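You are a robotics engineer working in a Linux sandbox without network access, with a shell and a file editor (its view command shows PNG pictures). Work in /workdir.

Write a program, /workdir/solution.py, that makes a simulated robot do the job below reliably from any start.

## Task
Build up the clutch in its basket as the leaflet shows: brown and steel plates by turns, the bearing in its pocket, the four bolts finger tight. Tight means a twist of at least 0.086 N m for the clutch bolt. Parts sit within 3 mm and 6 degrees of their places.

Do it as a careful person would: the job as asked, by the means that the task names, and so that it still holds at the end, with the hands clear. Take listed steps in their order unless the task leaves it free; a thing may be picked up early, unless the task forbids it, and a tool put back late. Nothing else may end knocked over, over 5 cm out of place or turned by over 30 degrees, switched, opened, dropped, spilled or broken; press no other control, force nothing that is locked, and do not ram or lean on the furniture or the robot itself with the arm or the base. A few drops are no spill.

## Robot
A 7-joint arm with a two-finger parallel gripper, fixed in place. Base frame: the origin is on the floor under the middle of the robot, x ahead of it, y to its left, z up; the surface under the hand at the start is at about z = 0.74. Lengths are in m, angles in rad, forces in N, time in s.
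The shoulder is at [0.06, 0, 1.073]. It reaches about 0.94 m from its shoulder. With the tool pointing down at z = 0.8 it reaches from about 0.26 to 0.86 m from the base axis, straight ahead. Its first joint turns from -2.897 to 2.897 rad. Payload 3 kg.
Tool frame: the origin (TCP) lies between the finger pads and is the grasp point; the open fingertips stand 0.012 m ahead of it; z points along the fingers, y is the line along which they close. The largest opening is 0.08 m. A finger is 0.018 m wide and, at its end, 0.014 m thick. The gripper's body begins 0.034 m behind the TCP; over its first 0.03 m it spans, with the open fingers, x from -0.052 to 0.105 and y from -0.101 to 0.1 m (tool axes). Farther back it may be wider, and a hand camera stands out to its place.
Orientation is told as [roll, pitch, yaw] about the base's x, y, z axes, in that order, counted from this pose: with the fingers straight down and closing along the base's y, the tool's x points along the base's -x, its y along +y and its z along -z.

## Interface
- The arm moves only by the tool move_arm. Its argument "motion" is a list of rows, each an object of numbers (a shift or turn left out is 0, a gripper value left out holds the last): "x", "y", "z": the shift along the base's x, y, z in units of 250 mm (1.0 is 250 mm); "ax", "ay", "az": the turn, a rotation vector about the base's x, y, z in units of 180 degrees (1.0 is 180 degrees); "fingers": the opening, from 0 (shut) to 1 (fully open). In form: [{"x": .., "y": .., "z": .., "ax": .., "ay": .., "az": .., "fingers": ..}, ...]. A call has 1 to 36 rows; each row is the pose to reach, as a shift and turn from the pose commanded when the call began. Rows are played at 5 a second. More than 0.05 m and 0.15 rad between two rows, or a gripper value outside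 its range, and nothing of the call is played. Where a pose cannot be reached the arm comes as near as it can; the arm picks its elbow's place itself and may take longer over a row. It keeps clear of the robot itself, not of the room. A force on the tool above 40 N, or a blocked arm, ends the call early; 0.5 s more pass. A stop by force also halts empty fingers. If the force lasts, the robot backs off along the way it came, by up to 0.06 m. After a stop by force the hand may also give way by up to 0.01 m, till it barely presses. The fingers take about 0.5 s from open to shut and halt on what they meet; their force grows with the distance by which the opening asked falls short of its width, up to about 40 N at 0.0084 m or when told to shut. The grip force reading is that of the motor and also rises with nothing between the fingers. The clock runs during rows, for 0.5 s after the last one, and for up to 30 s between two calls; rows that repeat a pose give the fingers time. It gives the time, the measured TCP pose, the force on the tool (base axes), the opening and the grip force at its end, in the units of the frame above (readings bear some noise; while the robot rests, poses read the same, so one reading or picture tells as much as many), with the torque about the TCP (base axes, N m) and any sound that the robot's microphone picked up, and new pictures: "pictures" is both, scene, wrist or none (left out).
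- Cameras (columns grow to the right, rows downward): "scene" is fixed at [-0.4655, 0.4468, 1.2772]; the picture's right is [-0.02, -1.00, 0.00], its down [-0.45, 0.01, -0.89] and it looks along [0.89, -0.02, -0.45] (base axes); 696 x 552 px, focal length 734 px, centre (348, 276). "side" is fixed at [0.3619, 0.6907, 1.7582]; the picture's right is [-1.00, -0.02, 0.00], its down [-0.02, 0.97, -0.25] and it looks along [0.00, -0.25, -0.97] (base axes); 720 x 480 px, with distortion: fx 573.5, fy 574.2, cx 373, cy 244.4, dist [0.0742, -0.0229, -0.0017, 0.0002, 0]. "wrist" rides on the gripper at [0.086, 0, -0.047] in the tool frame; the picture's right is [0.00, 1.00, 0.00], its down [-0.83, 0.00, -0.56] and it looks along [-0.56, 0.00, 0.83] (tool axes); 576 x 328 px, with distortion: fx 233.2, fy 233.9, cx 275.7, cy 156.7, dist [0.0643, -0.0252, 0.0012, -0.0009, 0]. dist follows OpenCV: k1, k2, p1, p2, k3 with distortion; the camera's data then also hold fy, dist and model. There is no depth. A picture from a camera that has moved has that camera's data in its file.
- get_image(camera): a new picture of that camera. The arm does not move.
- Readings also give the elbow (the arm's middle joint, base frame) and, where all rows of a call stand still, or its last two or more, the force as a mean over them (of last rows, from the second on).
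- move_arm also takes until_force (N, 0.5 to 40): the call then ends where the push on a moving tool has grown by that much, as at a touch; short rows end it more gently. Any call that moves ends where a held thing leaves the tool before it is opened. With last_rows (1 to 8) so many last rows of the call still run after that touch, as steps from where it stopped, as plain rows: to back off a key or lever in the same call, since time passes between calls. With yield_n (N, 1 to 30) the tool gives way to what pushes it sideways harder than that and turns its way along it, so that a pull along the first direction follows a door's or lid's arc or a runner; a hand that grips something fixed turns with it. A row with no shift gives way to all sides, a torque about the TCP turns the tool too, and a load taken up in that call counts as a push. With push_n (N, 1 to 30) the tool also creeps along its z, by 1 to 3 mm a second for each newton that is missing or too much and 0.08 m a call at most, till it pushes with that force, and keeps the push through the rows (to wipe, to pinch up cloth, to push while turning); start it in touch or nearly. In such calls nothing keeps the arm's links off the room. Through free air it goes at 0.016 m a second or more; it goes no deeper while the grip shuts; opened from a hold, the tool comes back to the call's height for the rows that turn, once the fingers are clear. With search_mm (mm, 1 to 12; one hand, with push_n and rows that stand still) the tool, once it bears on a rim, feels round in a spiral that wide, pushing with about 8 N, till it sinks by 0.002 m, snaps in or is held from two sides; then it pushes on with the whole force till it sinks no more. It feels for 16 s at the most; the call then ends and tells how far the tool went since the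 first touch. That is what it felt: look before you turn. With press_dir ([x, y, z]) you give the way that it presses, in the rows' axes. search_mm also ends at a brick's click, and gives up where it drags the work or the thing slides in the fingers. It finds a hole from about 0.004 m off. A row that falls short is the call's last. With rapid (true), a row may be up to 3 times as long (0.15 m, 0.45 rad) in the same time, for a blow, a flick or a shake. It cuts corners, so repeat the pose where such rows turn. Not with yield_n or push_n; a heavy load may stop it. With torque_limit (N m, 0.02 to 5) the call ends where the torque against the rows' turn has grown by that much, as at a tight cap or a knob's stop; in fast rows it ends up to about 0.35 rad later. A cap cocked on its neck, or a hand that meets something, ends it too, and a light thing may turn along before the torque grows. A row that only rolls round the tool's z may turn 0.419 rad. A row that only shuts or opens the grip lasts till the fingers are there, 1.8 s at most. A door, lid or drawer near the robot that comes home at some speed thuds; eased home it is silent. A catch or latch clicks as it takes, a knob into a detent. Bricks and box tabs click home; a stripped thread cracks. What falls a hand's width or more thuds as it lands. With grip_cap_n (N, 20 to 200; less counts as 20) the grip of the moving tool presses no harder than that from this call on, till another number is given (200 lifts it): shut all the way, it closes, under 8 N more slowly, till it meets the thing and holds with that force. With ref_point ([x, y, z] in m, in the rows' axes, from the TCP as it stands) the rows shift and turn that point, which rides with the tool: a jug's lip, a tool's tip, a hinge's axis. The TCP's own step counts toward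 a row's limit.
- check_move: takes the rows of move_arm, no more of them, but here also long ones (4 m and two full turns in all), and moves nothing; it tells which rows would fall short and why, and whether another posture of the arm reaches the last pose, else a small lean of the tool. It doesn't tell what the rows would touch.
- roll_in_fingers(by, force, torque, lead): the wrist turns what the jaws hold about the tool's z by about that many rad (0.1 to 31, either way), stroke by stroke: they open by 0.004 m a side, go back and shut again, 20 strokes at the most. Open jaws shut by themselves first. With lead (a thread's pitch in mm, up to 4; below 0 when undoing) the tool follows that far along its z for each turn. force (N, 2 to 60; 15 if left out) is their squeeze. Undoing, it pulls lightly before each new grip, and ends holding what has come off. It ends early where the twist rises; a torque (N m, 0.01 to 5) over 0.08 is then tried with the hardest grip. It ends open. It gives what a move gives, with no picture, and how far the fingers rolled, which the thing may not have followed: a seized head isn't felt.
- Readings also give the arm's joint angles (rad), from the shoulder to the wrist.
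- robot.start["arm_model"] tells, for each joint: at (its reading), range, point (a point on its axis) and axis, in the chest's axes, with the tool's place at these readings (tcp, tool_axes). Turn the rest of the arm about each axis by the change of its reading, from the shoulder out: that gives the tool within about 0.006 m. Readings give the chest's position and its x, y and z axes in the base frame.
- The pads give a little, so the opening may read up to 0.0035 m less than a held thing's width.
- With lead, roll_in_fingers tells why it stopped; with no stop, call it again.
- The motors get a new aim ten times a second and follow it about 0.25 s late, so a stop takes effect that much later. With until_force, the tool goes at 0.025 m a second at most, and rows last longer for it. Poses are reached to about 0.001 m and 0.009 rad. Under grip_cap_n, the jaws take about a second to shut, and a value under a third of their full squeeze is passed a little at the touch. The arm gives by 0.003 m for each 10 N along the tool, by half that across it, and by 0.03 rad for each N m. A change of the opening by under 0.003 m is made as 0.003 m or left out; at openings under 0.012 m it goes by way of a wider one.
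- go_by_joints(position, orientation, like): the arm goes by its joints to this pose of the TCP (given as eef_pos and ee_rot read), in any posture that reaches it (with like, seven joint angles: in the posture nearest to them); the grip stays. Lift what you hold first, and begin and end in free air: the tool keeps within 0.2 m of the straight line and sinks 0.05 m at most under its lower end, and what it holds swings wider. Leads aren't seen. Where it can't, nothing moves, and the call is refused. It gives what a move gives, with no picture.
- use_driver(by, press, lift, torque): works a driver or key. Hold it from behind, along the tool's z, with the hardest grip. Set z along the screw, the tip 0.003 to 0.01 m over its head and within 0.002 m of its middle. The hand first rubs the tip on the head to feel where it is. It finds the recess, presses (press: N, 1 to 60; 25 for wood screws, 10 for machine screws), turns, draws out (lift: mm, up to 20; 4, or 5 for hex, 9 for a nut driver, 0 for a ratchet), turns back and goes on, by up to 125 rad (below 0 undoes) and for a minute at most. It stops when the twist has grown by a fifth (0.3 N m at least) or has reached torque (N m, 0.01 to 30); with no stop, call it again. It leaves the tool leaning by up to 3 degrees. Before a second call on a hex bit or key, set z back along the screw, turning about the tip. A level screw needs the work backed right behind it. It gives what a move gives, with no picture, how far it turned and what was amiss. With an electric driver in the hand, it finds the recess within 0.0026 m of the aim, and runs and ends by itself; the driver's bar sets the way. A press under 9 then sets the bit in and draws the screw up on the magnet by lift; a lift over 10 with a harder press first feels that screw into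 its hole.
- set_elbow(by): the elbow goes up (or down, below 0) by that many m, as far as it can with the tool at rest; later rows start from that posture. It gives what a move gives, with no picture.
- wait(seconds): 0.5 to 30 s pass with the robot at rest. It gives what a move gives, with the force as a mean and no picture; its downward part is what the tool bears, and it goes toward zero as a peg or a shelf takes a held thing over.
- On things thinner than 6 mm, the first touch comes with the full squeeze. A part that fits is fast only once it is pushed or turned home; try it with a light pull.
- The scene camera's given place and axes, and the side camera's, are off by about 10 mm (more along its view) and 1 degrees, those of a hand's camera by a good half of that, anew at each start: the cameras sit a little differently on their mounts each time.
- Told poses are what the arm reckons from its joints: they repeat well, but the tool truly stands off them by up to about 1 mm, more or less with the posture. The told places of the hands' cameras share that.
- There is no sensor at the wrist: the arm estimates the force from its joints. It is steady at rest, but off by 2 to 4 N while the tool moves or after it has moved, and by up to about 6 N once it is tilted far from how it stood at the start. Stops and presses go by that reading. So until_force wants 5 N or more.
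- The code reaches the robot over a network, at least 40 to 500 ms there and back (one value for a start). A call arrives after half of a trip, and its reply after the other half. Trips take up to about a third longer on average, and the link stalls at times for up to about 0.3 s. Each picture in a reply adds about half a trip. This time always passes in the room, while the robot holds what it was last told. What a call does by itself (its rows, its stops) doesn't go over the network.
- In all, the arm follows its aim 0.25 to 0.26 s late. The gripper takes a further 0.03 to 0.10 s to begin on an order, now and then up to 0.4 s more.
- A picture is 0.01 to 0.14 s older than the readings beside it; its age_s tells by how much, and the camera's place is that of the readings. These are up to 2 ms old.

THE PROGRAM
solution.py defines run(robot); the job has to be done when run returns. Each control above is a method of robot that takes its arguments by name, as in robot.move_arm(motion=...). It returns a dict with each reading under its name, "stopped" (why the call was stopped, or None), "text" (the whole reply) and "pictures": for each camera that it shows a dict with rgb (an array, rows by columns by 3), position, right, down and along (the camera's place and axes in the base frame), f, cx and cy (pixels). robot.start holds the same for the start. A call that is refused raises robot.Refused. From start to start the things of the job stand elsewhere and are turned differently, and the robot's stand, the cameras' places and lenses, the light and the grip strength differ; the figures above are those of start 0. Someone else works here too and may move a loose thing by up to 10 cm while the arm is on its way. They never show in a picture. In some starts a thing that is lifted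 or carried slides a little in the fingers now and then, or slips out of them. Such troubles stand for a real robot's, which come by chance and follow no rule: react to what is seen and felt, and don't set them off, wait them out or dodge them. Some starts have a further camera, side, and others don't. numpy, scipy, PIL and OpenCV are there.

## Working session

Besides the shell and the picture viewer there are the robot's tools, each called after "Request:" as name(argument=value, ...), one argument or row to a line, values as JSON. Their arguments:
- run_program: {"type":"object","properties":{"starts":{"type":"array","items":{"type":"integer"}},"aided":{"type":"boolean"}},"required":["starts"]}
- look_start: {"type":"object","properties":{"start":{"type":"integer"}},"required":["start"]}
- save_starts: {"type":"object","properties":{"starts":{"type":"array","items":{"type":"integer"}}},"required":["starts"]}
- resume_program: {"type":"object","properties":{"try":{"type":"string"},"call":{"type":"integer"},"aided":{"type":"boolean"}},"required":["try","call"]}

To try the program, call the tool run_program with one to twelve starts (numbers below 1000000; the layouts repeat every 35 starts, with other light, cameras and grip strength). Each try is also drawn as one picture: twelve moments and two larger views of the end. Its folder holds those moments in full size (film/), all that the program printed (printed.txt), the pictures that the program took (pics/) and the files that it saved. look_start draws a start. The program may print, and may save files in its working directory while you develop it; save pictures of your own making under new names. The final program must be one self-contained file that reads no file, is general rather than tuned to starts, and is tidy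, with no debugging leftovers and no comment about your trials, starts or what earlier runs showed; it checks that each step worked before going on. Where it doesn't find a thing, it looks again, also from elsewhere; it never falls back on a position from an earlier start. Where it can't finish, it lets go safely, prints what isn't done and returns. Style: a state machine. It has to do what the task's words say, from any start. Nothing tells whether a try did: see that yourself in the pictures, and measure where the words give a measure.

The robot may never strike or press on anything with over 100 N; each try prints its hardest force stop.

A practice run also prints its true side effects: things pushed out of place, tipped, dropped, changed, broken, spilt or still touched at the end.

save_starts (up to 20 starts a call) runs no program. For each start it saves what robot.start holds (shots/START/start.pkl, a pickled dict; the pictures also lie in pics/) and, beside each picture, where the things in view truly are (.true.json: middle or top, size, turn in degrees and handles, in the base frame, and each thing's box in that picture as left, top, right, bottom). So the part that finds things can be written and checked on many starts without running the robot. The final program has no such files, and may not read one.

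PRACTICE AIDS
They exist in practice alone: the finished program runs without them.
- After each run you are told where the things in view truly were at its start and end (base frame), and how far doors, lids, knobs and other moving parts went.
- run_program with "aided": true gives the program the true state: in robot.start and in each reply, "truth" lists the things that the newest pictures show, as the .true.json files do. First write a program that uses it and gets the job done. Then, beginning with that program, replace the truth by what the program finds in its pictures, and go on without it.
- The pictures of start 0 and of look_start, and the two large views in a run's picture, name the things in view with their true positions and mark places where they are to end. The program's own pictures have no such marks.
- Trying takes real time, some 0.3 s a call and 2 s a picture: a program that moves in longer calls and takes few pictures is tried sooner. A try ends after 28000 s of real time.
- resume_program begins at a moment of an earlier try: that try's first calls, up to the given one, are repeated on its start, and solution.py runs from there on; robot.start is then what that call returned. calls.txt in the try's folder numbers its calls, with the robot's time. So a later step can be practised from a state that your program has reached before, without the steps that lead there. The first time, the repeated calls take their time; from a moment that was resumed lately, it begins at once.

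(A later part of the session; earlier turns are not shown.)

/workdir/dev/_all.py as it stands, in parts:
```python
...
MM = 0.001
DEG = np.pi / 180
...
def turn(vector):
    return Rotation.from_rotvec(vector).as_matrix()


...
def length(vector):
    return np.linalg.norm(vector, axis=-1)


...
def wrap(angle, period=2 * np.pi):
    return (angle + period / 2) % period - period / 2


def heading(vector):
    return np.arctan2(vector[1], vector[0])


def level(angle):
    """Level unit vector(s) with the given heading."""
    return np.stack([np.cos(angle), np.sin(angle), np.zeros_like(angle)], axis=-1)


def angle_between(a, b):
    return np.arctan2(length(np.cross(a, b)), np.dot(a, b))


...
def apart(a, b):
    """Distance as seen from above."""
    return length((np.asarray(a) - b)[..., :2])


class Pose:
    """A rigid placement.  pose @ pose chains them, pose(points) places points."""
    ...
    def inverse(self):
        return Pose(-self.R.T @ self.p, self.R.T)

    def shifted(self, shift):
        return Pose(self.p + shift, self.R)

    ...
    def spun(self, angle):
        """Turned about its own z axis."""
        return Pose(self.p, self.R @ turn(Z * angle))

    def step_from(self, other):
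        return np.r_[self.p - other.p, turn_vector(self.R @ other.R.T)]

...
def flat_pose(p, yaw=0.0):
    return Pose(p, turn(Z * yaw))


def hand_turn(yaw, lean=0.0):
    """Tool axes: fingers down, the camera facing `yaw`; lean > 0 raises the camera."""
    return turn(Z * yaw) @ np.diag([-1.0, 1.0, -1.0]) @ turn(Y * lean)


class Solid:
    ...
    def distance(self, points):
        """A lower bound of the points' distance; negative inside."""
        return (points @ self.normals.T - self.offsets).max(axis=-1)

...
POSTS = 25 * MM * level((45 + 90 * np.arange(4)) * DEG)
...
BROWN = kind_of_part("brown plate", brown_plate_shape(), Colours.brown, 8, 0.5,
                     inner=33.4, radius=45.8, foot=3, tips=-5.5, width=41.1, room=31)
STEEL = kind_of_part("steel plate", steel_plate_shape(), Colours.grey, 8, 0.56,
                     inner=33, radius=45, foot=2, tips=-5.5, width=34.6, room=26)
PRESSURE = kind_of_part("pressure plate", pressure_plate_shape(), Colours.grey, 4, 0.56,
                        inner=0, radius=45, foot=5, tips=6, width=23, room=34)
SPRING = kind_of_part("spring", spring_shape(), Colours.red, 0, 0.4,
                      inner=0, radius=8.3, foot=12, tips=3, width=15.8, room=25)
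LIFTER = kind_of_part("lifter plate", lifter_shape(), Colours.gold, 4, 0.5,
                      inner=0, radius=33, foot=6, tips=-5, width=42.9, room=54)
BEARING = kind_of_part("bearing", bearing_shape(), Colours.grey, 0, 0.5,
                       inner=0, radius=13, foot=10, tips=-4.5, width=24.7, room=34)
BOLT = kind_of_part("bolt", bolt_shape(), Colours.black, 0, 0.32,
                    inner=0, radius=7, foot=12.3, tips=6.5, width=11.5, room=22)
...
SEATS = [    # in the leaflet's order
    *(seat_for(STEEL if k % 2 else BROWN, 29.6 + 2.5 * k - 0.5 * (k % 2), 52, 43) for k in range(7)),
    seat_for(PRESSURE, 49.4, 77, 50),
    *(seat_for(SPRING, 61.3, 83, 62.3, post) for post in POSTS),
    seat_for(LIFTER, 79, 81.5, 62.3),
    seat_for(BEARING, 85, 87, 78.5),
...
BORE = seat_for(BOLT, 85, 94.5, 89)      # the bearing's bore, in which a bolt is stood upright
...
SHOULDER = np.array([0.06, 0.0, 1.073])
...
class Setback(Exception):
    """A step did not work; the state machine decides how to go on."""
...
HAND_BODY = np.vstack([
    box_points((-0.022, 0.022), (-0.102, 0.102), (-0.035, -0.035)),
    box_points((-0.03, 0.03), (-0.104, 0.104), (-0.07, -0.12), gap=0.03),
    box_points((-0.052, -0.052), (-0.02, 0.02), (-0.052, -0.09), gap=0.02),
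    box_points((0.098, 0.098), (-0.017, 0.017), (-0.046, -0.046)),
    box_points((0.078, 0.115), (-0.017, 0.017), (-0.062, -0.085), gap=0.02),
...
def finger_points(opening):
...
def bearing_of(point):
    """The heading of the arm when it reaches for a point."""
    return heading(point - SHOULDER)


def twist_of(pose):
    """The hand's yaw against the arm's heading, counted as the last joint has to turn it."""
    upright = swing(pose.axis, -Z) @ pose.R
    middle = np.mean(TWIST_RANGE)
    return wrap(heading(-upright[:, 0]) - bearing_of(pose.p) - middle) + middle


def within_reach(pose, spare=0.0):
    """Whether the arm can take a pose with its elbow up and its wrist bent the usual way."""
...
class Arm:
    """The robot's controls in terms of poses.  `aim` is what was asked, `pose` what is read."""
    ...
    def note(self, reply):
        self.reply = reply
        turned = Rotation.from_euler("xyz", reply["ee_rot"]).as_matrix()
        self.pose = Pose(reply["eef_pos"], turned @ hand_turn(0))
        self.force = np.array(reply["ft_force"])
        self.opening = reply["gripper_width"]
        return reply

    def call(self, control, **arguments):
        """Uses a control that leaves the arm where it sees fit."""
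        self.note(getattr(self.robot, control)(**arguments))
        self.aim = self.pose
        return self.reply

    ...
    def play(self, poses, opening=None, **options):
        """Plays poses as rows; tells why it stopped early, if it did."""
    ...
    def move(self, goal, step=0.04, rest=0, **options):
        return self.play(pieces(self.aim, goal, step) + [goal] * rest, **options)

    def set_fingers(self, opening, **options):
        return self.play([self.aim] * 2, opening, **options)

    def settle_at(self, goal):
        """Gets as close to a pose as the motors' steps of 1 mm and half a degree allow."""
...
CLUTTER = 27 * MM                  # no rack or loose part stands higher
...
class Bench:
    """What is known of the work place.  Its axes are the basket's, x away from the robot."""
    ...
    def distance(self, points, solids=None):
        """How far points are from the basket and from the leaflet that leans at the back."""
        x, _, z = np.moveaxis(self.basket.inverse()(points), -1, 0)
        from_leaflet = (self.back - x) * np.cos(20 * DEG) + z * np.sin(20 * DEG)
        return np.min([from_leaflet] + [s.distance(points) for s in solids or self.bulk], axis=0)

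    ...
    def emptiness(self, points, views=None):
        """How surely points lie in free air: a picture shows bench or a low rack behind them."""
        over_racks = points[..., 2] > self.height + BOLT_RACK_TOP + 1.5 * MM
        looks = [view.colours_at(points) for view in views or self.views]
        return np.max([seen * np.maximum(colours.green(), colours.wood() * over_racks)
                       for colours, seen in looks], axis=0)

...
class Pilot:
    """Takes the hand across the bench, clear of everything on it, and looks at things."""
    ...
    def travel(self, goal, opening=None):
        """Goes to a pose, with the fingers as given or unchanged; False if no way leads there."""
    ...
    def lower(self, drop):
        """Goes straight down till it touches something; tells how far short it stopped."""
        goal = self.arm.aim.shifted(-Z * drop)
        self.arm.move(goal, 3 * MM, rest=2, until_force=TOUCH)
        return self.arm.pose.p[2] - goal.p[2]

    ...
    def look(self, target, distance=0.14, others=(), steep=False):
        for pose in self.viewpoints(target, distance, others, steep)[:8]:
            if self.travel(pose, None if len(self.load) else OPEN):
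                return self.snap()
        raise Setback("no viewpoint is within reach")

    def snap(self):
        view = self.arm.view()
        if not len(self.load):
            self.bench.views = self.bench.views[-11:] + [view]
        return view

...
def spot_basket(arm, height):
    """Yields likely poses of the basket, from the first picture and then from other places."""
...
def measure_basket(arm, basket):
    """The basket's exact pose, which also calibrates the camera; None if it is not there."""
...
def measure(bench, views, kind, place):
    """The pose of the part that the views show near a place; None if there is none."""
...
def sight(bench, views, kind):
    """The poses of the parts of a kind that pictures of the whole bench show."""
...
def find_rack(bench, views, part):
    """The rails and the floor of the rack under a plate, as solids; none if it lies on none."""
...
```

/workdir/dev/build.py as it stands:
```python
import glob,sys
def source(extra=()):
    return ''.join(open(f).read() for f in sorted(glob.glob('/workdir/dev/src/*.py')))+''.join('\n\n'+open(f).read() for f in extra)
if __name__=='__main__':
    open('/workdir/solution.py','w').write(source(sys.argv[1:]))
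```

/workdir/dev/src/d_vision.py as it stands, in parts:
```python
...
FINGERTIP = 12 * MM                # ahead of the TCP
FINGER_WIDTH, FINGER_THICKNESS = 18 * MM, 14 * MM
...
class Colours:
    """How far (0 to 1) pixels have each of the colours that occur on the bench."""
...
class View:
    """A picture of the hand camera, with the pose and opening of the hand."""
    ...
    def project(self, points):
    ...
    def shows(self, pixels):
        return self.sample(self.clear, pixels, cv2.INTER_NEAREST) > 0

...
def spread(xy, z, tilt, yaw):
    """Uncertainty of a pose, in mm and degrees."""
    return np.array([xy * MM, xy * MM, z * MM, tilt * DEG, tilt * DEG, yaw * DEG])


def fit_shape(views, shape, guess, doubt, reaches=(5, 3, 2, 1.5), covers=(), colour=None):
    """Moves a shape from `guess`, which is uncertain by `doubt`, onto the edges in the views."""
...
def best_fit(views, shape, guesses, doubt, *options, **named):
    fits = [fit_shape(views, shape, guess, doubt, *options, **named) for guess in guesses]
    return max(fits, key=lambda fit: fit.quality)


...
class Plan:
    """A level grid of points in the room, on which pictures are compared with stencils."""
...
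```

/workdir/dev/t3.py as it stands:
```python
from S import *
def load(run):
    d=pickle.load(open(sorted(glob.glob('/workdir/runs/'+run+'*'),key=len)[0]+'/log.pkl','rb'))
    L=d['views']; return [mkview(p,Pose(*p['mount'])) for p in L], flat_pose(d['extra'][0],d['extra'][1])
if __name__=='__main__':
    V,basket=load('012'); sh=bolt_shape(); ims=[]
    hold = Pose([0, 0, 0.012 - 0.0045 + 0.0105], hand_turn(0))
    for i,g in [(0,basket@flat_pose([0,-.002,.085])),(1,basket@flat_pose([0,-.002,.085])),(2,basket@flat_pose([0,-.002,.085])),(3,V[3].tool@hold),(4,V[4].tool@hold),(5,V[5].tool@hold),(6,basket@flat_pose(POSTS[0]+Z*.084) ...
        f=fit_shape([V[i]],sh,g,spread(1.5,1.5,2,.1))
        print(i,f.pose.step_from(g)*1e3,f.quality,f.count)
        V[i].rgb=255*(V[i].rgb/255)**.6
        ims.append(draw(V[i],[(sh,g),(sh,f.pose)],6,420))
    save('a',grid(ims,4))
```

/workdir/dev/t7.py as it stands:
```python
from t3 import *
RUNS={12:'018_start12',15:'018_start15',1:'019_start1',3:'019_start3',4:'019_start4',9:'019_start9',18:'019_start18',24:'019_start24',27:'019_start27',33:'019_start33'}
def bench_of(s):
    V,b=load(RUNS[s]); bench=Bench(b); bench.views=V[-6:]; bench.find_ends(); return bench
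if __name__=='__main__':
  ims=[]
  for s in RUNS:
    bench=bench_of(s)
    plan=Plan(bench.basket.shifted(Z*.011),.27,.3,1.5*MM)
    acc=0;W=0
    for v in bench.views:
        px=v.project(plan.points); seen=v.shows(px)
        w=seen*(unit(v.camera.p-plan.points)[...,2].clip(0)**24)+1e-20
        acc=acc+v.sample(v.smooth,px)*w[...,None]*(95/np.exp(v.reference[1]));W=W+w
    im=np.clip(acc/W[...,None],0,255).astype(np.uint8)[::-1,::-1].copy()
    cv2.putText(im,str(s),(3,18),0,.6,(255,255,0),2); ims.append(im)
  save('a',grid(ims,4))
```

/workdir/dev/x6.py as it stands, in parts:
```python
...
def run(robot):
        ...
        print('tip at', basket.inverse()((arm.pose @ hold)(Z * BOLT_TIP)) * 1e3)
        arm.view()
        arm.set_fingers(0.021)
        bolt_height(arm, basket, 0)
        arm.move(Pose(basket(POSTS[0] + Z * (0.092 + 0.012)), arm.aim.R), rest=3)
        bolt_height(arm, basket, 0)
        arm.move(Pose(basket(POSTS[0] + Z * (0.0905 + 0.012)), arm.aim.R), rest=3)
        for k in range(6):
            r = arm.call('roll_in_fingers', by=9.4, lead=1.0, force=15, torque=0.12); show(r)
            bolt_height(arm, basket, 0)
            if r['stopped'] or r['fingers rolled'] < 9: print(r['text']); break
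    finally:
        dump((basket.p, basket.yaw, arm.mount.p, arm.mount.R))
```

```bash
cd /workdir/dev; cat > src/i_grasp.py <<'E'


# ---------------------------------------------------------------- planning

LEANS = np.array([0, 10, -10, 20, -20, 30, 38, 45, 52]) * DEG
DETOUR = 3.0       # the cost of putting a part down and taking it anew


@dataclass
class Grasp:
    hold: Pose         # the part's pose in tool axes
    room: float        # the opening on the way in
    cost: float
    final: bool        # whether it is exact enough to set the part in


def pinch(point, yaw, lean, depth):
    """The hand whose pads meet at a point, with their lowest corner `depth` under it."""
    slant, side, R = max(abs(lean), 1e-3), 1 if lean >= 0 else -1, hand_turn(yaw, lean)
    near = -depth * np.tan(slant)
    far = min(depth / np.tan(slant), FINGER_WIDTH / np.cos(slant) + near)
    corner = point - depth * Z + side * level(yaw) * (near + far) / 2
    return Pose(corner - R @ [-side * FINGER_WIDTH / 2, 0, FINGERTIP], R)


def upright_grasps(kind):
    """Grasps from above, on a part that stands or lies flat."""
    turns = 4 if kind is LIFTER else 16 if kind.ring else 24
    for k, lean, rise in itertools.product(range(turns), LEANS, (0, 1.5, 3)):
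        yaw, aligned = 2 * np.pi * k / turns, k * kind.symmetry % turns == 0
        for short in (0,) if lean < 35 * DEG else (0, 5, 10, 15) if kind.ring else (0, 3):
            point = Z * (kind.tips + (rise + 4) * MM) + level(yaw) * short * MM
            cost = 2 * abs(lean) + 0.3 * rise ** 2 + 0.3 * short + 0.5 * (not aligned)
            final = not kind.ring or (aligned and lean == 0)
            yield Grasp(pinch(point, yaw, lean, 4 * MM).inverse(), kind.room, cost, final)


def lying_grasps(kind, part, ground):
    """Grasps on a slender part that lies on its side: to stand it up, or only to move it."""
    towards, points = heading(part.axis), part(kind.shape.points)
    thick = part(Z * (5 * MM if kind is BOLT else 0))
    for rise in (0, 2.5):
        depth = thick[2] - ground - (1.5 + rise) * MM
        for lean in (-12 * DEG, -20 * DEG):
            tool = pinch(part(Z * 7.5 * MM), towards + np.pi, lean, depth)
            yield Grasp(tool.inverse() @ part, kind.room, abs(lean) + 0.4 * rise, True)
        for k, lean, shift in itertools.product(range(24), LEANS[:7], (0, 4, -4, 7, -7)):
            yaw = towards + k * 15 * DEG
            closing = level(yaw + np.pi / 2)
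            extent = (points - thick) @ closing
            point = thick + closing * (extent.max() + extent.min()) / 2 + level(yaw) * shift * MM
            cost = abs(lean) + 0.4 * rise + 0.025 * shift ** 2 + abs(np.sin(k * 30 * DEG)) \
                + 0.5 * abs(np.sin(k * 15 * DEG))
            yield Grasp(pinch(point, yaw, lean, depth).inverse() @ part, np.ptp(extent) + 6 * MM,
                        cost, False)


def obstruction(bench, tool, opening, views, rack=None):
    """The cost of what may be in the way of the hand; infinite where something surely is."""
    body, fingers = tool(HAND_BODY), tool(finger_points(opening))
    if min(body[:, 2].min() - 0.01, fingers[:, 2].min() - 0.6 * MM) < bench.height \
            or min(bench.distance(body).min() - 3 * MM, bench.distance(fingers).min()) < 1.2 * MM:
        return np.inf
    body, fingers = (points[points[:, 2] < bench.height + CLUTTER] for points in (body, fingers))
    doubt = np.sum(1 - bench.emptiness(body[None])) * 3 if len(body) else 0
    if len(fingers):
        unseen = 1 - bench.emptiness(fingers[None], views)[0]
        if rack is not None:
            gap = np.min([np.ones(len(fingers))] + [s.distance(fingers) for s in rack], axis=0)
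            unseen *= np.clip(1 - gap / (1.5 * MM), 0, 3)
        doubt += np.sum(unseen)
    return 5 * doubt / (doubt + 4) + doubt / 20


def twist_cost(tool):
    """Prefers the middle of the last joint's range, and a level hand that comes from the right."""
    twist, lean = twist_of(tool), angle_between(tool.axis, -Z)
    if lean < 65 * DEG:
        return 0.1 * abs(twist - 45 * DEG) + 0.5 * (not within_reach(tool, 8 * MM))
    return abs(twist + 80 * DEG) if twist < -45 * DEG or lean < 82 * DEG else np.inf


def plan_release(bench, seats, hold, opening):
    """The cheapest way to set a held part in: cost, seat, and its pose when it is let go."""
    choices, points = [], np.vstack([HAND_BODY, finger_points(opening)])
    for rank, seat in enumerate(seats):
        turns = seat.kind.symmetry or 24
        for k in range(turns):
            part = bench.basket @ flat_pose(seat.place, 2 * np.pi * k / turns)
            tool = part @ hold.inverse()
            threaded = seat.kind is BOLT and seat is not BORE
            if within_reach(tool) and not (threaded and angle_between(tool.axis, -Z) > 5 * DEG):
                choices.append((twist_cost(tool) + 0.5 * rank, seat, part, tool))
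    best = np.inf, None, None
    for cost, seat, part, tool in sorted(choices, key=lambda choice: choice[0]):
        if cost >= best[0]:
            break
        solids = [solid.placed(bench.basket) for solid in seat.obstacles]
        for lift in np.arange(0, seat.guided - seat.place[2] - MM, MM):
            placed = tool(points) + Z * lift
            gap = min(bench.distance(placed, solids).min(), placed[:, 2].min() - bench.height - 0.022)
            if gap > MM:
                beside = min(solid.distance(placed).min() for solid in solids[-len(POSTS):])
                total = cost + 0.03 * lift / MM + 0.2 * max(3 - beside / MM, 0)
                if total < best[0]:
                    best = total, seat, part.shifted(Z * lift)
                break
    return best


def plan_grasp(bench, views, kind, part, seats, avoid):
    """The cheapest grasp on a part that is unlike those to avoid; None if there is none."""
    if part.tilt < 45 * DEG:
        grasps = list(upright_grasps(kind))
    else:
        grasps = list(lying_grasps(kind, part, bench.height))
    choices = []
    for grasp in grasps:
        tool = part @ grasp.hold.inverse()
        if within_reach(tool):
            tried = sum(length(tool.step_from(other) / spread(10, 10, 15, 15)) < 1 for other in avoid)
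            cost = grasp.cost + twist_cost(tool) + 1.5 * tried + DETOUR * (not grasp.final)
            choices.append((cost, grasp, tool))
    rack = find_rack(bench, views, part) if kind.ring else None
    least, best = np.inf, None
    for cost, grasp, tool in sorted(choices, key=lambda choice: choice[0]):
        if cost >= least:
            break
        openings = (grasp.room, kind.width) if kind.ring else (grasp.room,)
        if kind is not PRESSURE:
            cost += max(obstruction(bench, tool, opening, views, rack) for opening in openings)
        elif obstruction(bench, tool, grasp.room, views) == np.inf:
            continue
        if grasp.final and cost < least:
            fitting = plan_release(bench, seats, grasp.hold, max(openings))[0]
            grasp.final = fitting < np.inf
            cost += fitting if grasp.final else DETOUR
        if cost < least:
            least, best = cost, grasp
    if best is not None:  #DEV
        tool = part @ best.hold.inverse()  #DEV
        print(f"   grasp cost {least:.2f} own {best.cost:.2f} final {best.final} twist {twist_of(tool) / DEG:.0f} lean {angle_between(tool.axis, -Z) / DEG:.0f} r {apart(tool.p, SHOULDER) * 1e3:.0f} yaw {wrap(heading(-tool.R[:, 0]) - bench.basket.yaw) / DEG:.0f} room {best.room * 1e3:.0f} obstruction {obstruction(bench, tool, best.room, views, rack):.2f} tips {(tool(finger_points(best.room))[:, 2].min() - bench.height) * 1e3:.1f}")  #DEV
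    return best


def free_places(bench, radius):
    """Points of the bench with nothing around them, in easy reach; the best first."""
    plan = Plan(bench.basket.shifted(Z * 2 * MM), 0.2, 0.2, 4 * MM)
    bare = ndimage.median_filter(bench.emptiness(plan.points), 3) > 0.5
    room = ndimage.distance_transform_edt(np.pad(bare, 1))[1:-1, 1:-1] * plan.cell - radius
    score = np.minimum(room, 0.03) - np.maximum(apart(plan.points, SHOULDER) - 0.68, 0) \
        + 0.2 * np.minimum(length(plan.local), 0.14)
    peaks = (score == ndimage.maximum_filter(score, 7)) & (room > 0)
    return plan.points[peaks][np.argsort(-score[peaks])] - Z * 2 * MM


def plan_put_down(bench, kind, part, grasp, rests):
    """A pose in which to put a part down so that it is easy to take; None if there is none.

    Where parts of its kind were taken from above, there is room for it too.
    """
    lying = part.tilt > 45 * DEG
    if lying:
        places = [Pose([*p[:2], part.p[2]], part.R) for p in free_places(bench, 0.02)[:4]]
    else:
        height = bench.height + kind.foot
        places = sorted(rests, key=lambda rest: rest.tilt) \
            + [flat_pose([*p[:2], height]) for p in free_places(bench, kind.radius + 0.008)[:4]]
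    least, best = np.inf, None
    for rank, place in enumerate(places):
        for angle in np.arange(24 if lying else 8) * (15 if lying else 45) * DEG:
            pose = Pose(place.p, turn(Z * angle) @ place.R) if lying else place.spun(angle)
            tool = pose @ grasp.hold.inverse()
            again = pinch(pose.p, heading(pose.axis) + np.pi, -12 * DEG, 5 * MM) if lying else tool
            cost = rank + twist_cost(tool) + abs(twist_of(again) - 45 * DEG) * 0.5 * lying
            if cost < least and within_reach(tool, 8 * MM) and within_reach(again, 8 * MM) and all(
                    bench.distance(hand(HAND_BODY)).min() > 0.01 for hand in (tool, again)):
                least, best = cost, pose
    return best
E
cat > src/j_job.py <<'E'


# ----------------------------------------------------------------- the job

BENCH_HEIGHT = 0.74
HOVER = 92 * MM            # a part waits with its foot this high over the basket
SCREWING_TIPS = 86.3 * MM  # fingertips that turn a bolt just clear the bearing
MAX_SETBACKS = 6           # for one part


class Job:
    """The state machine.  Each state is a method that returns the next state, or None."""

    def __init__(self, robot):
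        self.arm = Arm(robot)
        self.bench = self.pilot = None
        self.todo, self.loose = list(SEATS), []    # seats to fill, bolts to tighten
        self.overview, self.sightings = [], {}
        self.rests = {seat.kind: [] for seat in SEATS}
        self.part = self.views = self.grasp = self.seat = self.release = None
        self.setbacks, self.avoid = 0, []

    def run(self):
        state = self.find_basket
        while state is not None:
            print(f"{state.__name__} t {self.arm.reply['t']:.0f}")  #DEV
            try:
                state = state()
            except Setback as setback:
                print(f"Setback: {setback}")
                state = self.recover

    @property
    def kind(self):
        return self.todo[0].kind

    @property
    def seats(self):
        """Where the next part may go."""
        if self.kind is SPRING:
            return sorted((s for s in self.todo if s.kind is SPRING), key=lambda s: -s.place[1])
        return [self.todo[0], BORE] if self.kind is BOLT else self.todo[:1]

    def height_of(self, pose):
        return pose.p[2] - self.bench.height

    # ---- finding

    def find_basket(self):
        for guess in spot_basket(self.arm, BENCH_HEIGHT):
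            basket = measure_basket(self.arm, guess)
            if basket is not None:
                self.bench = Bench(basket)
                self.pilot = Pilot(self.arm, self.bench)
                return self.survey
        return self.give_up

    def survey(self):
        self.overview, self.sightings = self.pilot.survey(), {}
        return self.choose

    def choose(self):
        """Takes the nearest part of the kind that is next."""
        if not self.todo:
            return self.tighten
        if self.kind not in self.sightings:
            self.sightings[self.kind] = sorted(sight(self.bench, self.overview, self.kind),
                                               key=lambda pose: apart(pose.p, SHOULDER))
        if not self.sightings[self.kind]:
            raise Setback(f"no {self.kind.name} is in sight")
        self.part = self.sightings[self.kind].pop(0)
        return self.examine

    def examine(self):
        """Measures the part from close by and plans how to take it."""
        self.views = [self.pilot.look(self.part.p, 0.15, steep=True)]
        self.views.append(self.pilot.look(self.part.p, others=self.views))
        self.part = measure(self.bench, self.views, self.kind, self.part.p)
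        if self.part is None:
            raise Setback(f"the {self.kind.name} is not where it was")
        self.grasp = plan_grasp(self.bench, self.views, self.kind, self.part, self.seats, self.avoid)
        if self.grasp is None:
            raise Setback(f"the {self.kind.name} cannot be reached")
        return self.pick

    # ---- handling

    def pick(self):
        arm, kind, grasp = self.arm, self.kind, self.grasp
        tool = self.part @ grasp.hold.inverse()
        self.avoid.append(tool)
        lift = self.bench.height + CLUTTER + 5 * MM - tool(finger_points(grasp.room))[:, 2].min()
        lift = max(np.round(lift, 3), 0.012)
        if not self.pilot.travel(tool.shifted(Z * lift), grasp.room):
            raise Setback(f"no way leads to the {kind.name}")
        fit = fit_shape([self.pilot.snap()], kind.shape, self.part, spread(0.7, 0.3, 0.3, 0.7),
                        (4, 2.5, 1.5), self.bench.covers, kind.body_colour)
        print(f"   hover q {fit.quality:.2f} n {fit.count} moved {fit.pose.step_from(self.part) * 1e3}")  #DEV
        if fit.quality < 0.6 * kind.quality:
            raise Setback(f"the {kind.name} has been moved")
        self.part = fit.pose
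        arm.settle_at((self.part @ grasp.hold.inverse()).shifted(Z * lift))
        if self.pilot.lower(lift) > 4.5 * MM:
            raise Setback(f"the fingers do not get at the {kind.name}")
        self.close_on(arm.pose.inverse() @ self.part)
        self.pilot.rise(0.025)
        if not grasp.final:
            return self.put_down
        if self.part.tilt < 45 * DEG:
            self.rests[kind].append(self.part)
        return self.carry

    def close_on(self, hold):
        """Grips the part, which the fingers centre between them."""
        kind, exact = self.kind, self.grasp.final
        asked = kind.width + 8 * MM if kind.ring else 0
        self.arm.set_fingers(asked)
        if abs(self.arm.opening - asked) < 2 * MM or exact and abs(self.arm.opening - kind.width) > 3.5 * MM:
            raise Setback(f"the fingers missed the {kind.name}")
        self.grasp.hold = Pose([hold.p[0], self.grasp.hold.p[1], hold.p[2]], hold.R)
        self.pilot.load = self.grasp.hold(np.r_[kind.shape.points[::5], [-Z * kind.foot]])

    def let_go(self):
        kind, width = self.kind, self.arm.opening
        self.arm.set_fingers(kind.room - 2 * MM if kind.ring else max(width + 7 * MM, 0.02))
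        self.pilot.load = np.zeros((0, 3))
        self.pilot.rise(0.04)

    def put_down(self):
        """Moves the part to where it can be taken in the way that it has to go in."""
        place = plan_put_down(self.bench, self.kind, self.part, self.grasp, self.rests[self.kind])
        if place is None or not self.pilot.travel((place @ self.grasp.hold.inverse()).shifted(Z * 0.03)):
            raise Setback(f"there is no place to put the {self.kind.name} down")
        self.pilot.lower(0.027 if self.kind.ring else 0.03)
        self.let_go()
        self.part = place
        return self.examine

    def plan_release(self, seats):
        opening = self.arm.opening + (0 if self.kind.ring else 7 * MM)
        _, self.seat, self.release = plan_release(self.bench, seats, self.grasp.hold, opening)
        if self.seat is None:
            raise Setback(f"the {self.kind.name} cannot be set in as it is held")
        print(f"   release at {self.bench.basket.inverse()(self.release.p) * 1e3}, twist {twist_of(self.release @ self.grasp.hold.inverse()) / DEG:.0f}")  #DEV

    def hovering(self):
        """The hand that holds the part right over its seat, and how far it is to go down."""
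        drop = np.round(HOVER + self.kind.foot - self.height_of(self.release), 3)
        return self.release.shifted(Z * drop) @ self.grasp.hold.inverse(), drop

    def carry(self):
        self.plan_release(self.seats)
        if not self.pilot.travel(self.hovering()[0]):
            raise Setback("no way leads to the basket")
        return self.check_hold

    def check_hold(self):
        """Measures how the part sits in the fingers, in case it has slid."""
        kind, held = self.kind, self.arm.pose @ self.grasp.hold
        fit = fit_shape([self.pilot.snap()], kind.shape, held, spread(1.5, 1.5, 2, 2), colour=kind.body_colour)
        print(f"   in hand q {fit.quality:.2f} n {fit.count} moved {(self.arm.pose.inverse() @ fit.pose).step_from(self.grasp.hold) * 1e3}")  #DEV
        if fit.quality > 0.7 * kind.quality and kind is not BOLT:
            self.grasp.hold = self.arm.pose.inverse() @ fit.pose
        return self.set_in

    def set_in(self):
        arm = self.arm
        hover, drop = self.hovering()
        arm.move(hover, rest=3)
        arm.settle_at(hover)
        print(f"   off by {arm.pose.step_from(hover) * 1e3}")  #DEV
        self.pilot.lower(drop)
        print(f"   part at {self.bench.basket.inverse()((arm.pose @ self.grasp.hold).p) * 1e3}")  #DEV
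        if self.height_of(arm.pose @ self.grasp.hold) > self.seat.guided:
            arm.play([arm.aim] * 3, push_n=8, search_mm=3, press_dir=[0, 0, -1])
            arm.aim = arm.pose
            print(f"   searched, part at {self.bench.basket.inverse()((arm.pose @ self.grasp.hold).p) * 1e3}")  #DEV
        if self.height_of(arm.pose @ self.grasp.hold) > self.seat.guided:
            raise Setback(f"the {self.kind.name} does not go in")
        self.let_go()
        if self.seat is BORE:
            return self.centre_bolt
        return self.run_down if self.kind is BOLT else self.verify

    def seated_error(self, seat):
        """How far above its seat a part is seen; None if it is not seen there."""
        kind, seated = seat.kind, self.bench.basket @ flat_pose(seat.place)
        view = self.pilot.look(seated.p, 0.13)
        guesses = [seated.shifted(Z * z * MM) for z in np.arange(-5, 16)]
        covers = self.bench.covers[3:] if kind.ring else ()
        fit = best_fit([view], kind.shape, guesses, spread(0.5, 0.5, 0.3, 0.5), (2, 1.5), covers,
                       Colours.red if kind is SPRING else None)
        print(f"   seated q {fit.quality:.2f} n {fit.count} off {fit.pose.step_from(seated) * 1e3}")  #DEV
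        return fit.pose.p[2] - seated.p[2] if fit.quality > 0.7 * kind.quality else None

    def verify(self):
        error = self.seated_error(self.seat)
        if error is None or abs(error) > 1.5 * MM:
            raise Setback(f"the {self.kind.name} does not sit in its place")
        if self.kind is BOLT:
            self.loose.append(self.seat)
        self.todo.remove(self.seat)
        self.setbacks, self.avoid = 0, []
        return self.choose

    # ---- bolts

    def over_bolt(self, place, tips, twist):
        """The hand over a bolt in the basket, with its fingertips at a height."""
        point = self.bench.basket([*place[:2], tips + FINGERTIP])
        return Pose(point, hand_turn(bearing_of(point) + twist))

    def centre_bolt(self):
        """Centres the bolt that stands in the bearing by two crossed grips, and lifts it."""
        arm, tips = self.arm, BEARING_TOP + BOLT.tips
        first, second = (self.over_bolt(BORE.place, tips, twist * DEG) for twist in (-45, 45))
        if not self.pilot.travel(first.shifted(Z * 0.012), BOLT.room):
            raise Setback("no way leads to the bolt in the bearing")
        arm.settle_at(first.shifted(Z * 0.012))
        if self.pilot.lower(0.012) > 2 * MM:
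            raise Setback("the bolt does not stand in the bearing")
        arm.set_fingers(0)
        bolt = Pose([*arm.pose.p[:2], self.bench.height + BEARING_TOP], turn(Z * second.yaw))
        arm.set_fingers(BOLT.room)
        arm.move(Pose(arm.aim.p, second.R), rest=3)
        self.grasp = Grasp(second.inverse() @ Pose([*second.p[:2], bolt.p[2]], bolt.R), BOLT.room, 0, True)
        self.close_on(arm.pose.inverse() @ bolt)
        self.pilot.rise(0.02)
        return self.carry

    def run_down(self):
        """Turns the bolt in till it meets its seat."""
        arm, hand = self.arm, self.over_bolt(self.seat.place, SCREWING_TIPS, 45 * DEG)
        arm.move(hand.shifted(Z * 0.015), rest=3)
        arm.settle_at(hand.shifted(Z * 0.015))
        self.pilot.lower(0.015)
        for _ in range(4):
            reply = arm.call("roll_in_fingers", by=14, force=15, torque=0.1)
            print("  ", {k: v for k, v in reply.items() if k in ("stopped", "t", "eef_pos", "fingers rolled", "strokes", "ft_force")})  #DEV
            if reply["stopped"]:
                break
        self.pilot.rise(0.03)
        return self.verify

    def tighten(self):
        """Turns the next bolt on till its head begins to prise the hardest grip open."""
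        if not self.loose:
            return self.finish
        arm, seat = self.arm, self.loose[0]
        hand = self.over_bolt(seat.place, SCREWING_TIPS, 170 * DEG)
        if not self.pilot.travel(hand.shifted(Z * 0.015), 0.02):
            raise Setback("no way leads to the bolt")
        arm.settle_at(hand.shifted(Z * 0.015))
        self.pilot.lower(0.015)
        arm.set_fingers(0)
        least = arm.opening
        for _ in range(32):
            arm.move(arm.aim.spun(8 * DEG), rest=1)
            print(f"   tighten w {arm.opening * 1e3:.1f} torque {arm.reply['ft_torque'][2]}")  #DEV
            least = min(least, arm.opening)
            if arm.opening > least + 0.7 * MM:
                self.loose.pop(0)
                break
        arm.set_fingers(0.02)
        self.pilot.rise(0.03)
        return self.tighten

    # ---- ends

    def recover(self):
        self.setbacks += 1
        if len(self.pilot.load) or self.setbacks > 2:
            return self.give_up
        self.pilot.rise(0.04)
        return self.survey

    def finish(self):
        self.pilot.rise(0.12)
        print("The clutch is built up.")

    def give_up(self):
        print("Not done:", ", ".join(seat.kind.name for seat in self.todo))


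def run(robot):
    Job(robot).run()
E
cat > log.py <<'E'
import pickle, time, traceback
LOG = []
_out = open('log.txt', 'w')
say = print
def print(*a):
    say(*a, file=_out); _out.flush()
    if str(a[0]).startswith(('Setback', 'Not done', 'The clutch')): say(*a, '(t %.0f)' % JOB.arm.reply['t'])
_view, _play = Arm.view, Arm.play
def _logged_view(self):
    r = self.robot.get_image(camera="wrist")
    picture = r["pictures"]["wrist"]
    LOG.append(dict(picture, p=self.pose.p, R=self.pose.R, w=self.opening, truth=r.get('truth'), q=self.reply['joint angles'], t=self.reply['t'], mount=(self.mount.p, self.mount.R)))
    print('   [view %d]' % (len(LOG) - 1))
    return View(picture, self.pose, self.opening, self.mount)
def _logged_play(self, poses, opening=None, **options):
    stop = _play(self, poses, opening, **options)
    r = self.reply
    print('   [t %.1f n%d p %s err %s F %s w %.1f g %.0f %s %s]' % (r['t'], len(poses), np.round(self.pose.p * 1e3, 1), np.round(self.pose.step_from(poses[-1]) * 1e3, 1), r['ft_force'], self.opening * 1e3, r['grasp_force'], stop or '', {k: v for k, v in r.items() if k not in KEYS and k != 'mean force'} or ''))
    return stop
KEYS = {'stopped', 'text', 't', 'eef_pos', 'ee_rot', 'ft_force', 'ft_torque', 'gripper_width', 'grasp_force', 'joint angles', 'elbow', 'chest position', 'chest axes', 'pictures', 'truth', "joints allow a turn about the tool's z of", 'arm_model'}
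Arm.view, Arm.play = _logged_view, _logged_play
np.set_printoptions(suppress=True, linewidth=200, precision=2)
def dump(extra=None):
    pickle.dump(dict(views=LOG, extra=extra), open('log.pkl', 'wb'))
def run(robot):
    global JOB
    JOB = job = Job(robot)
    t0 = time.time()
    try:
        job.run()
    except Exception:
        print(traceback.format_exc()); say(traceback.format_exc()[-600:])
    finally:
        print('real time %.0f' % (time.time() - t0))
        dump(job.bench and (job.bench.basket.p, job.bench.basket.yaw, job.arm.mount.p, job.arm.mount.R))
E
cat > t14.py <<'E'
from t7 import *
import time,re,_all,sys
out=[]
_all.print=lambda a:out.append(a) if 'grasp' in a else None
for s in map(int,sys.argv[1:]) if sys.argv[1:] else RUNS:
    bench=bench_of(s); print(s)
    for k in (BROWN,STEEL,PRESSURE,SPRING,LIFTER,BEARING,BOLT):
      P=sorted(sight(bench,bench.views,k),key=lambda p:apart(p.p,SHOULDER)); rests=[]
      seats=[x for x in SEATS if x.kind is k]; seats=seats if k is SPRING else [seats[0],BORE] if k is BOLT else seats[:1]
      for p in P:
        V=sorted([v for v in bench.views if v.shows(v.project(p.p[None]))[0]],key=lambda v:length(v.camera.p-p.p))[:3]
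        t0=time.time(); g=plan_grasp(bench,V,k,p,seats,[]); dt=time.time()-t0
        x=''
        if g and not g.final:
            q=plan_put_down(bench,k,p,g,rests); x='-> '+(str((bench.basket.inverse()(q.p)[:2]*1e3).round()) if q else 'NONE')
        elif g and p.tilt<1: rests.append(p)
        if not g or not g.final or float(out[-1].split()[2])>1.5 or dt>2:
          print('  ',k.name[:6],(bench.basket.inverse()(p.p)[:2]*1e3).round(),'t%.0f'%(p.tilt/DEG),out[-1][14:].replace('obstruction','ob') if g else 'NONE',x,'%.1fs'%dt)
E
python3 t14.py 12 1 27 24
```

```text
12
   brown  [-162.   12.] t0 1.65 own 0.00 final True twist 86 lean 0 r 533 yaw 86 room 31 ob 0.91 tips 7.3  0.7s
   brown  [120. 222.] t0 6.72 own 1.37 final False twist 31 lean 20 r 842 yaw 45 room 31 ob 1.08 tips 9.9 -> [-143.  220.] 0.3s
   steel  [ 170. -165.] t7 8.76 own 5.00 final False twist 195 lean 35 r 873 yaw -175 room 26 ob 0.00 tips 2.0 -> [  -5. -230.] 0.3s
   pressu [156. -36.] t0 2.79 own 1.55 final True twist 185 lean 30 r 853 yaw -179 room 34 ob 8.64 tips 10.8  0.3s
   bolt [-239.  105.] t0 5.03 own 0.00 final True twist 79 lean 0 r 466 yaw 90 room 22 ob 4.94 tips 22.0  0.8s
   bolt [-111. -124.] t109 3.12 own 0.00 final False twist 111 lean 0 r 602 yaw 98 room 21 ob 0.00 tips 1.5 -> [-144. -116.] 0.5s
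   bolt [   5. -146.] t100 4.08 own 0.98 final False twist 103 lean 0 r 719 yaw 90 room 30 ob 0.00 tips 1.5 -> [-144. -116.] 0.5s
   bolt [ 66. -82.] t98 4.07 own 0.98 final False twist 94 lean 0 r 767 yaw 87 room 30 ob 0.00 tips 1.5 -> [-144. -116.] 0.4s
   bolt [  79. -142.] t102 4.99 own 1.38 final False twist 108 lean 0 r 791 yaw 97 room 30 ob 0.00 tips 1.5 -> [-144. -116.] 0.5s
1
   brown  [120. 222.] t0 8.01 own 1.57 final False twist 159 lean 45 r 869 yaw 180 room 31 ob 3.24 tips 7.9 -> [-146.  222.] 0.3s
   steel  [  99. -231.] t0 4.45 own 1.20 final False twist 119 lean 20 r 808 yaw 109 room 26 ob 0.00 tips 6.4 -> [ -11. -198.] 0.4s
   pressu [166.  34.] t0 2.70 own 1.05 final True twist 182 lean 30 r 869 yaw -170 room 34 ob 7.97 tips 10.4  0.2s
   spring [ 187. -101.] t0 4.11 own 2.23 final True twist 166 lean 38 r 878 yaw 165 room 25 ob 1.11 tips 14.8  0.1s
   bolt [-29. -75.] t105 5.85 own 2.70 final False twist 83 lean 10 r 666 yaw 84 room 30 ob 0.09 tips 1.5 -> [-72. 148.] 1.1s
   bolt [ 55. -89.] t99 3.57 own 0.50 final False twist 85 lean 0 r 750 yaw 85 room 30 ob 0.00 tips 1.5 -> [-72. 148.] 0.4s
   bolt [141. -49.] t101 4.31 own 1.15 final False twist 137 lean 30 r 839 yaw 140 room 22 ob 0.00 tips 1.5 -> [-72. 148.] 0.2s
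27
   brown  [164. 196.] t7 6.53 own 2.83 final False twist 162 lean 33 r 869 yaw -177 room 31 ob 0.00 tips 1.5 -> [-145.  221.] 0.3s
   steel  [-161. -202.] t8 4.08 own 1.02 final False twist 13 lean 3 r 489 yaw 5 room 26 ob 0.00 tips 4.8 -> [-132. -108.] 0.5s
   steel  [ 151. -230.] t9 5.80 own 1.72 final False twist 137 lean 24 r 803 yaw 132 room 26 ob 0.36 tips 2.8 -> [ -23. -227.] 0.4s
   spring [177.  84.] t0 1.54 own 1.33 final True twist 135 lean 38 r 850 yaw 150 room 25 ob 0.00 tips 15.0  0.2s
   bolt [-73. -24.] t98 NONE  1.5s
   bolt [-13. -77.] t101 6.57 own 2.03 final False twist 81 lean 10 r 634 yaw 86 room 22 ob 1.48 tips 1.5 -> [-152. -112.] 1.4s
   bolt [109. -70.] t99 3.09 own 0.00 final False twist 97 lean 0 r 756 yaw 102 room 21 ob 0.00 tips 1.5 -> [-152. -112.] 0.4s
   bolt [ 175. -128.] t95 1.53 own 0.21 final True twist 42 lean 12 r 813 yaw 42 room 22 ob 0.00 tips 1.3  0.3s
24
   brown  [120. 222.] t0 4.20 own 1.20 final False twist 49 lean 20 r 808 yaw 67 room 31 ob 0.00 tips 8.4 -> [-146.  222.] 0.4s
   steel  [-141. -265.] t11 4.66 own 1.55 final False twist 108 lean 20 r 554 yaw 83 room 26 ob 0.00 tips 4.6 -> [-24. 120.] 1.0s
   spring [ 193. -115.] t0 1.99 own 0.70 final True twist 21 lean 20 r 842 yaw 15 room 25 ob 0.74 tips 14.9  0.1s
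   lifter [-113.  117.] t14 2.99 own 0.00 final True twist -5 lean 14 r 556 yaw 11 room 54 ob 2.83 tips 6.4  0.1s
   bolt [-25. -66.] t111 6.27 own 2.69 final False twist 90 lean 20 r 622 yaw 86 room 25 ob 0.50 tips 1.5 -> [-152.  -96.] 1.4s
   bolt [ 42. -72.] t99 4.38 own 1.16 final False twist 92 lean 10 r 689 yaw 89 room 30 ob 0.14 tips 1.5 -> [-152.  -96.] 0.5s
   bolt [120. -94.] t99 4.02 own 0.98 final False twist 71 lean 20 r 770 yaw 67 room 22 ob 0.00 tips 1.5 -> [-152.  -96.] 0.4s
```

```bash
cd /workdir/dev; python3 build.py log.py; python3 -c "import ast;ast.parse(open('/workdir/solution.py').read())"; wc -l ../solution.py
```

```text
1607 ../solution.py
```

Request:
run_program(
  starts=[3],
)

```text
start 3: the program ran to its end; ended at 656 s after 396 calls; force stops 0; side effects: none; picture: runs/020_start3/film.png
truly, at the start (base frame, m): friction plate middle [0.216, 0.34, 0.752], turned -42.0 degrees; steel plate middle [0.374, 0.188, 0.751], turned -49.0 degrees; friction plate middle [0.054, 0.5, 0.752], turned -45.0 degrees; steel plate middle [0.466, 0.275, 0.751], turned -46.0 degrees; friction plate middle [0.156, 0.601, 0.752], turned -45.0 degrees; steel plate middle [0.573, 0.379, 0.75], turned -57.0 degrees; friction plate middle [0.243, 0.688, 0.752], turned -45.0 degrees; pressure plate middle [0.432, 0.551, 0.749], turned -122.0 degrees; clutch spring middle [0.382, 0.685, 0.752], turned -71.0 degrees; clutch spring middle [0.29, 0.556, 0.752], turned -142.0 degrees; clutch spring middle [0.352, 0.625, 0.752], turned 41.0 degrees; clutch spring middle [0.52, 0.464, 0.752], turned -7.0 degrees; lifter plate middle [0.185, 0.469, 0.743], turned -45.0 degrees; release bearing middle [0.292, 0.26, 0.745], turned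 -86.0 degrees; clutch bolt middle [0.326, 0.355, 0.748], turned -10.0 degrees; clutch bolt middle [0.374, 0.375, 0.748], turned -9.0 degrees
truly, at the end (base frame, m): friction plate middle [0.315, 0.446, 0.767], turned 45.0 degrees; steel plate middle [0.314, 0.446, 0.77], turned -90.0 degrees; friction plate middle [0.314, 0.445, 0.772], turned -45.0 degrees; steel plate middle [0.314, 0.446, 0.775], turned -45.0 degrees; friction plate middle [0.314, 0.446, 0.777], turned -45.0 degrees; steel plate middle [0.315, 0.446, 0.78], turned -44.0 degrees; friction plate middle [0.315, 0.447, 0.783], turned -45.0 degrees; pressure plate middle [0.315, 0.446, 0.794], turned -45.0 degrees; clutch spring middle [0.339, 0.447, 0.801], turned -27.0 degrees; clutch spring middle [0.29, 0.446, 0.801], turned -172.0 degrees; clutch spring middle [0.314, 0.421, 0.801], turned 40.0 degrees; clutch spring middle [0.315, 0.47, 0.801], turned 8.0 degrees; lifter plate middle [0.185, 0.469, 0.743], turned -45.0 degrees; release bearing middle [0.292, 0.26, 0.745], turned -86.0 degrees; clutch bolt middle [0.326, 0.355, 0.748], turned -10.0 degrees; clutch bolt middle [0.374, 0.375, 0.748], turned -9.0 degrees
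Setback: the spring does not sit in its place (t 608)
Setback: no spring is in sight (t 631)
Setback: no spring is in sight (t 655)
Not done: spring, lifter plate, bearing, bolt, bolt, bolt, bolt (t 655)
```

```bash
cd /workdir/dev; cat > lg.sh <<'E'
#!/bin/bash
# lg.sh RUN : condensed log
r=$(ls -d /workdir/runs/$1* | awk '{print length, $0}' | sort -n | head -1 | cut -d' ' -f2)
grep -v -E '^   \[(t|view) ' $r/log.txt | grep -v -E '^(choose|examine|carry|check_hold|set_in|verify) t' | sed 's/  */ /g'
E
chmod +x lg.sh; ./lg.sh 020 | grep -v -E "measure|rack" | cut -c1-150 | tail -75; grep -B3 -A40 "set_in" ../runs/020_start3/log.txt | tail -75 | head -22 | cut -c1-170
```

```text
pick t 288
 hover q 0.73 n 146 moved [-0.11 -0.38 -0.06 -1.07 -1.58 0.17]
 release at [ 0. 0. 49.6], twist 75
 in hand q 0.57 n 110 moved [-0.81 0.15 0.3 1. -3.73 -3.25]
 off by [ 0.05 -0.08 -0.38 1.9 2.18 -0.27]
 part at [-0. -0.21 49.82]
 seated q 0.76 n 110 off [ 0.43 -0.13 0.14 -0.41 0.63 -1.01]
 grasp cost 2.47 own 0.67 final True twist 87 lean 11 r 639 yaw 78 room 26 obstruction 0.60 tips 1.4
pick t 326
 hover q 0.90 n 172 moved [-0.03 0.04 -0.08 -1.39 1.36 0.15]
 release at [ 0. 0. 48.6], twist 75
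 in hand q 0.71 n 111 moved [-0.39 0.13 0.22 -1.67 -0.28 4.33]
 off by [-0.3 0.33 0.26 -2.5 1.74 -1.1 ]
 part at [ 0.35 0.23 67.56]
 searched, part at [ 0.36 -0.07 48.46]
 seated q 0.78 n 130 off [ 0.65 -0.26 0.15 -0.25 0.68 12.05]
 grasp cost 0.23 own 0.00 final True twist 60 lean 0 r 712 yaw 90 room 31 obstruction 0.00 tips 7.7
pick t 385
 hover q 0.69 n 149 moved [-0.08 -0.18 0.04 -0.08 1.8 -0.88]
 release at [ 0. 0. 49.6], twist 74
 in hand q 0.60 n 112 moved [-0.78 0.12 0.39 2.71 -2.14 -1.12]
 off by [-0.02 0.01 -0.32 -4.03 -0.17 -1.05]
 part at [ 0.75 0.49 49.68]
 seated q 0.78 n 119 off [ 0.5 0.46 -0.01 1.83 -0.36 -2.35]
 grasp cost 0.13 own 0.00 final True twist 2 lean 0 r 664 yaw 13 room 34 obstruction 9.15 tips 10.8
pick t 430
 hover q 0.82 n 149 moved [ 0.07 0.33 -0.05 -0.69 1.69 -0.4 ]
 release at [ 0. 0. 49.4], twist 75
 in hand q 0.76 n 109 moved [-0.24 0.16 0.14 -1.52 -0.07 -1.87]
 off by [0.34 0.21 0.3 3.97 3.87 0.87]
 part at [ 0.25 0.29 49.6 ]
 seated q 0.62 n 162 off [ 0.03 0.02 -0.71 -0.75 1.42 -1.16]
 grasp cost 0.04 own 0.00 final True twist 67 lean 0 r 602 yaw 90 room 25 obstruction 0.00 tips 15.0
pick t 468
 hover q 0.64 n 68 moved [-0.15 0.11 -0.07 0.35 -0.03 0.04]
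 release at [-17.68 17.68 61.3 ], twist 42
 in hand q 0.66 n 45 moved [-0.15 0.35 -0.25 21.65 36.23 -0.37]
 off by [-0.38 0.03 -0.09 -4.25 -3.71 0.12]
 part at [-17.51 18.31 61.5 ]
 seated q 0.69 n 68 off [-0.09 0.79 -1.41 0.76 -0.04 -0. ]
 grasp cost 0.00 own 0.00 final True twist 45 lean 0 r 653 yaw 45 room 25 obstruction 0.00 tips 15.0
pick t 503
 hover q 0.48 n 68 moved [-0.43 0.57 0.16 0.84 0.23 -0. ]
 release at [17.68 17.68 61.3 ], twist 43
 in hand q 0.56 n 43 moved [ -0.83 0.45 0.35 18.8 -22.21 0.03]
 off by [-0.05 0.01 -0.08 -4. -3.5 0.81]
 part at [17.57 18.13 61.61]
 seated q 0.64 n 67 off [ 0.14 -0.17 -1.1 0.42 0.58 -0. ]
 grasp cost 0.01 own 0.00 final True twist 40 lean 0 r 690 yaw 60 room 25 obstruction 0.00 tips 14.9
pick t 538
 hover q 0.51 n 68 moved [-0.37 0.15 0.1 0.27 -0.16 -0.06]
 release at [-17.68 -17.68 61.3 ], twist 46
 in hand q 0.46 n 47 moved [ -0.92 0.41 0.31 8.86 -23.39 -0.02]
 off by [-0.26 -0.58 0.34 -0.63 -3.15 1.7 ]
 part at [-18.37 -17.21 61.64]
 seated q 0.71 n 67 off [-0.53 -0.18 -0.09 1.41 0.86 -0. ]
 grasp cost 0.09 own 0.00 final True twist -5 lean 0 r 757 yaw 15 room 25 obstruction 0.00 tips 14.6
pick t 576
 hover q 0.43 n 66 moved [-0.05 0.01 0.03 -1.17 -0.02 0.03]
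 release at [ 17.68 -17.68 61.3 ], twist 47
 in hand q 0.47 n 45 moved [-0.41 0.24 0.26 15.97 39.88 0.11]
 off by [-0.36 0.33 -0.32 3.75 -1.69 -0.42]
 part at [ 17.71 -17.31 61.18]
 seated q 0.61 n 67 off [-0.22 -0.21 1.73 1.31 -0.04 0. ]
Setback: the spring does not sit in its place
recover t 608
survey t 610
Setback: no spring is in sight
recover t 631
survey t 634
Setback: no spring is in sight
recover t 655
give_up t 655
Not done: spring, lifter plate, bearing, bolt, bolt, bolt, bolt
real time 557
   [t 556.3 n4 p [314.6 420.1 859.9] err [-3.3  3.4 -2.7  8.1 -3.1  1.7] F [-0.5, 0.1, -1.4] w 16.2 g 42  ]
   off by [-0.26 -0.58  0.34 -0.63 -3.15  1.7 ]
   [t 560.5 n17 p [314.  420.5 816.9] err [-3.9  3.8 -2.7 10.  -2.6  2.7] F [0.2, 5.6, 1.6] w 16.2 g 42  ]
   part at [-18.37 -17.21  61.64]
   [t 561.8 n2 p [314.2 419.5 817. ] err [-3.7  2.8 -2.6  1.8 -2.8  2.7] F [0.3, 3.5, 1.3] w 23.1 g 0  ]
   [t 563.5 n5 p [314.2 419.7 856.3] err [-3.7  3.  -3.3  1.8 -2.8  2.7] F [-2.1, 1.8, -1.7] w 23.1 g 0  ]
verify t 564
   [t 565.5 n5 p [304.9 436.3 864.1] err [-3.9  3.2 -2.6  4.6 -2.  -1.3] F [0.4, 1.5, -1.2] w 79.5 g 0  ]
   [view 73]
   seated q 0.71 n 67 off [-0.53 -0.18 -0.09  1.41  0.86 -0.  ]
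choose t 566
examine t 566
   [t 570.4 n18 p [337.  670.3 818.1] err [-3.5  2.7 -2.8  2.5  3.  -2.1] F [-2.1, 0.6, -0.6] w 79.5 g 0  ]
   [view 74]
   [t 576.5 n24 p [378.3 695.8 823. ] err [-3.9  3.2 -2.6  0.5 -3.6  2.8] F [-2.0, 2.0, -0.2] w 79.5 g 0  ]
   [view 75]
   measure spring q 0.62 at [216.49 121.94  11.73] tilt 0.2
   grasp cost 0.09 own 0.00 final True twist -5 lean 0 r 757 yaw 15 room 25 obstruction 0.00 tips 14.6
pick t 576
   [t 579.4 n7 p [377.8 689.2 780.3] err [-3.4  3.7 -3.2 -0.5 -6.6 -0.2] F [-1.1, 2.9, -0.3] w 25.4 g 0  ]
   [view 76]
   hover q 0.43 n 66 moved [-0.05  0.01  0.03 -1.17 -0.02  0.03]
```

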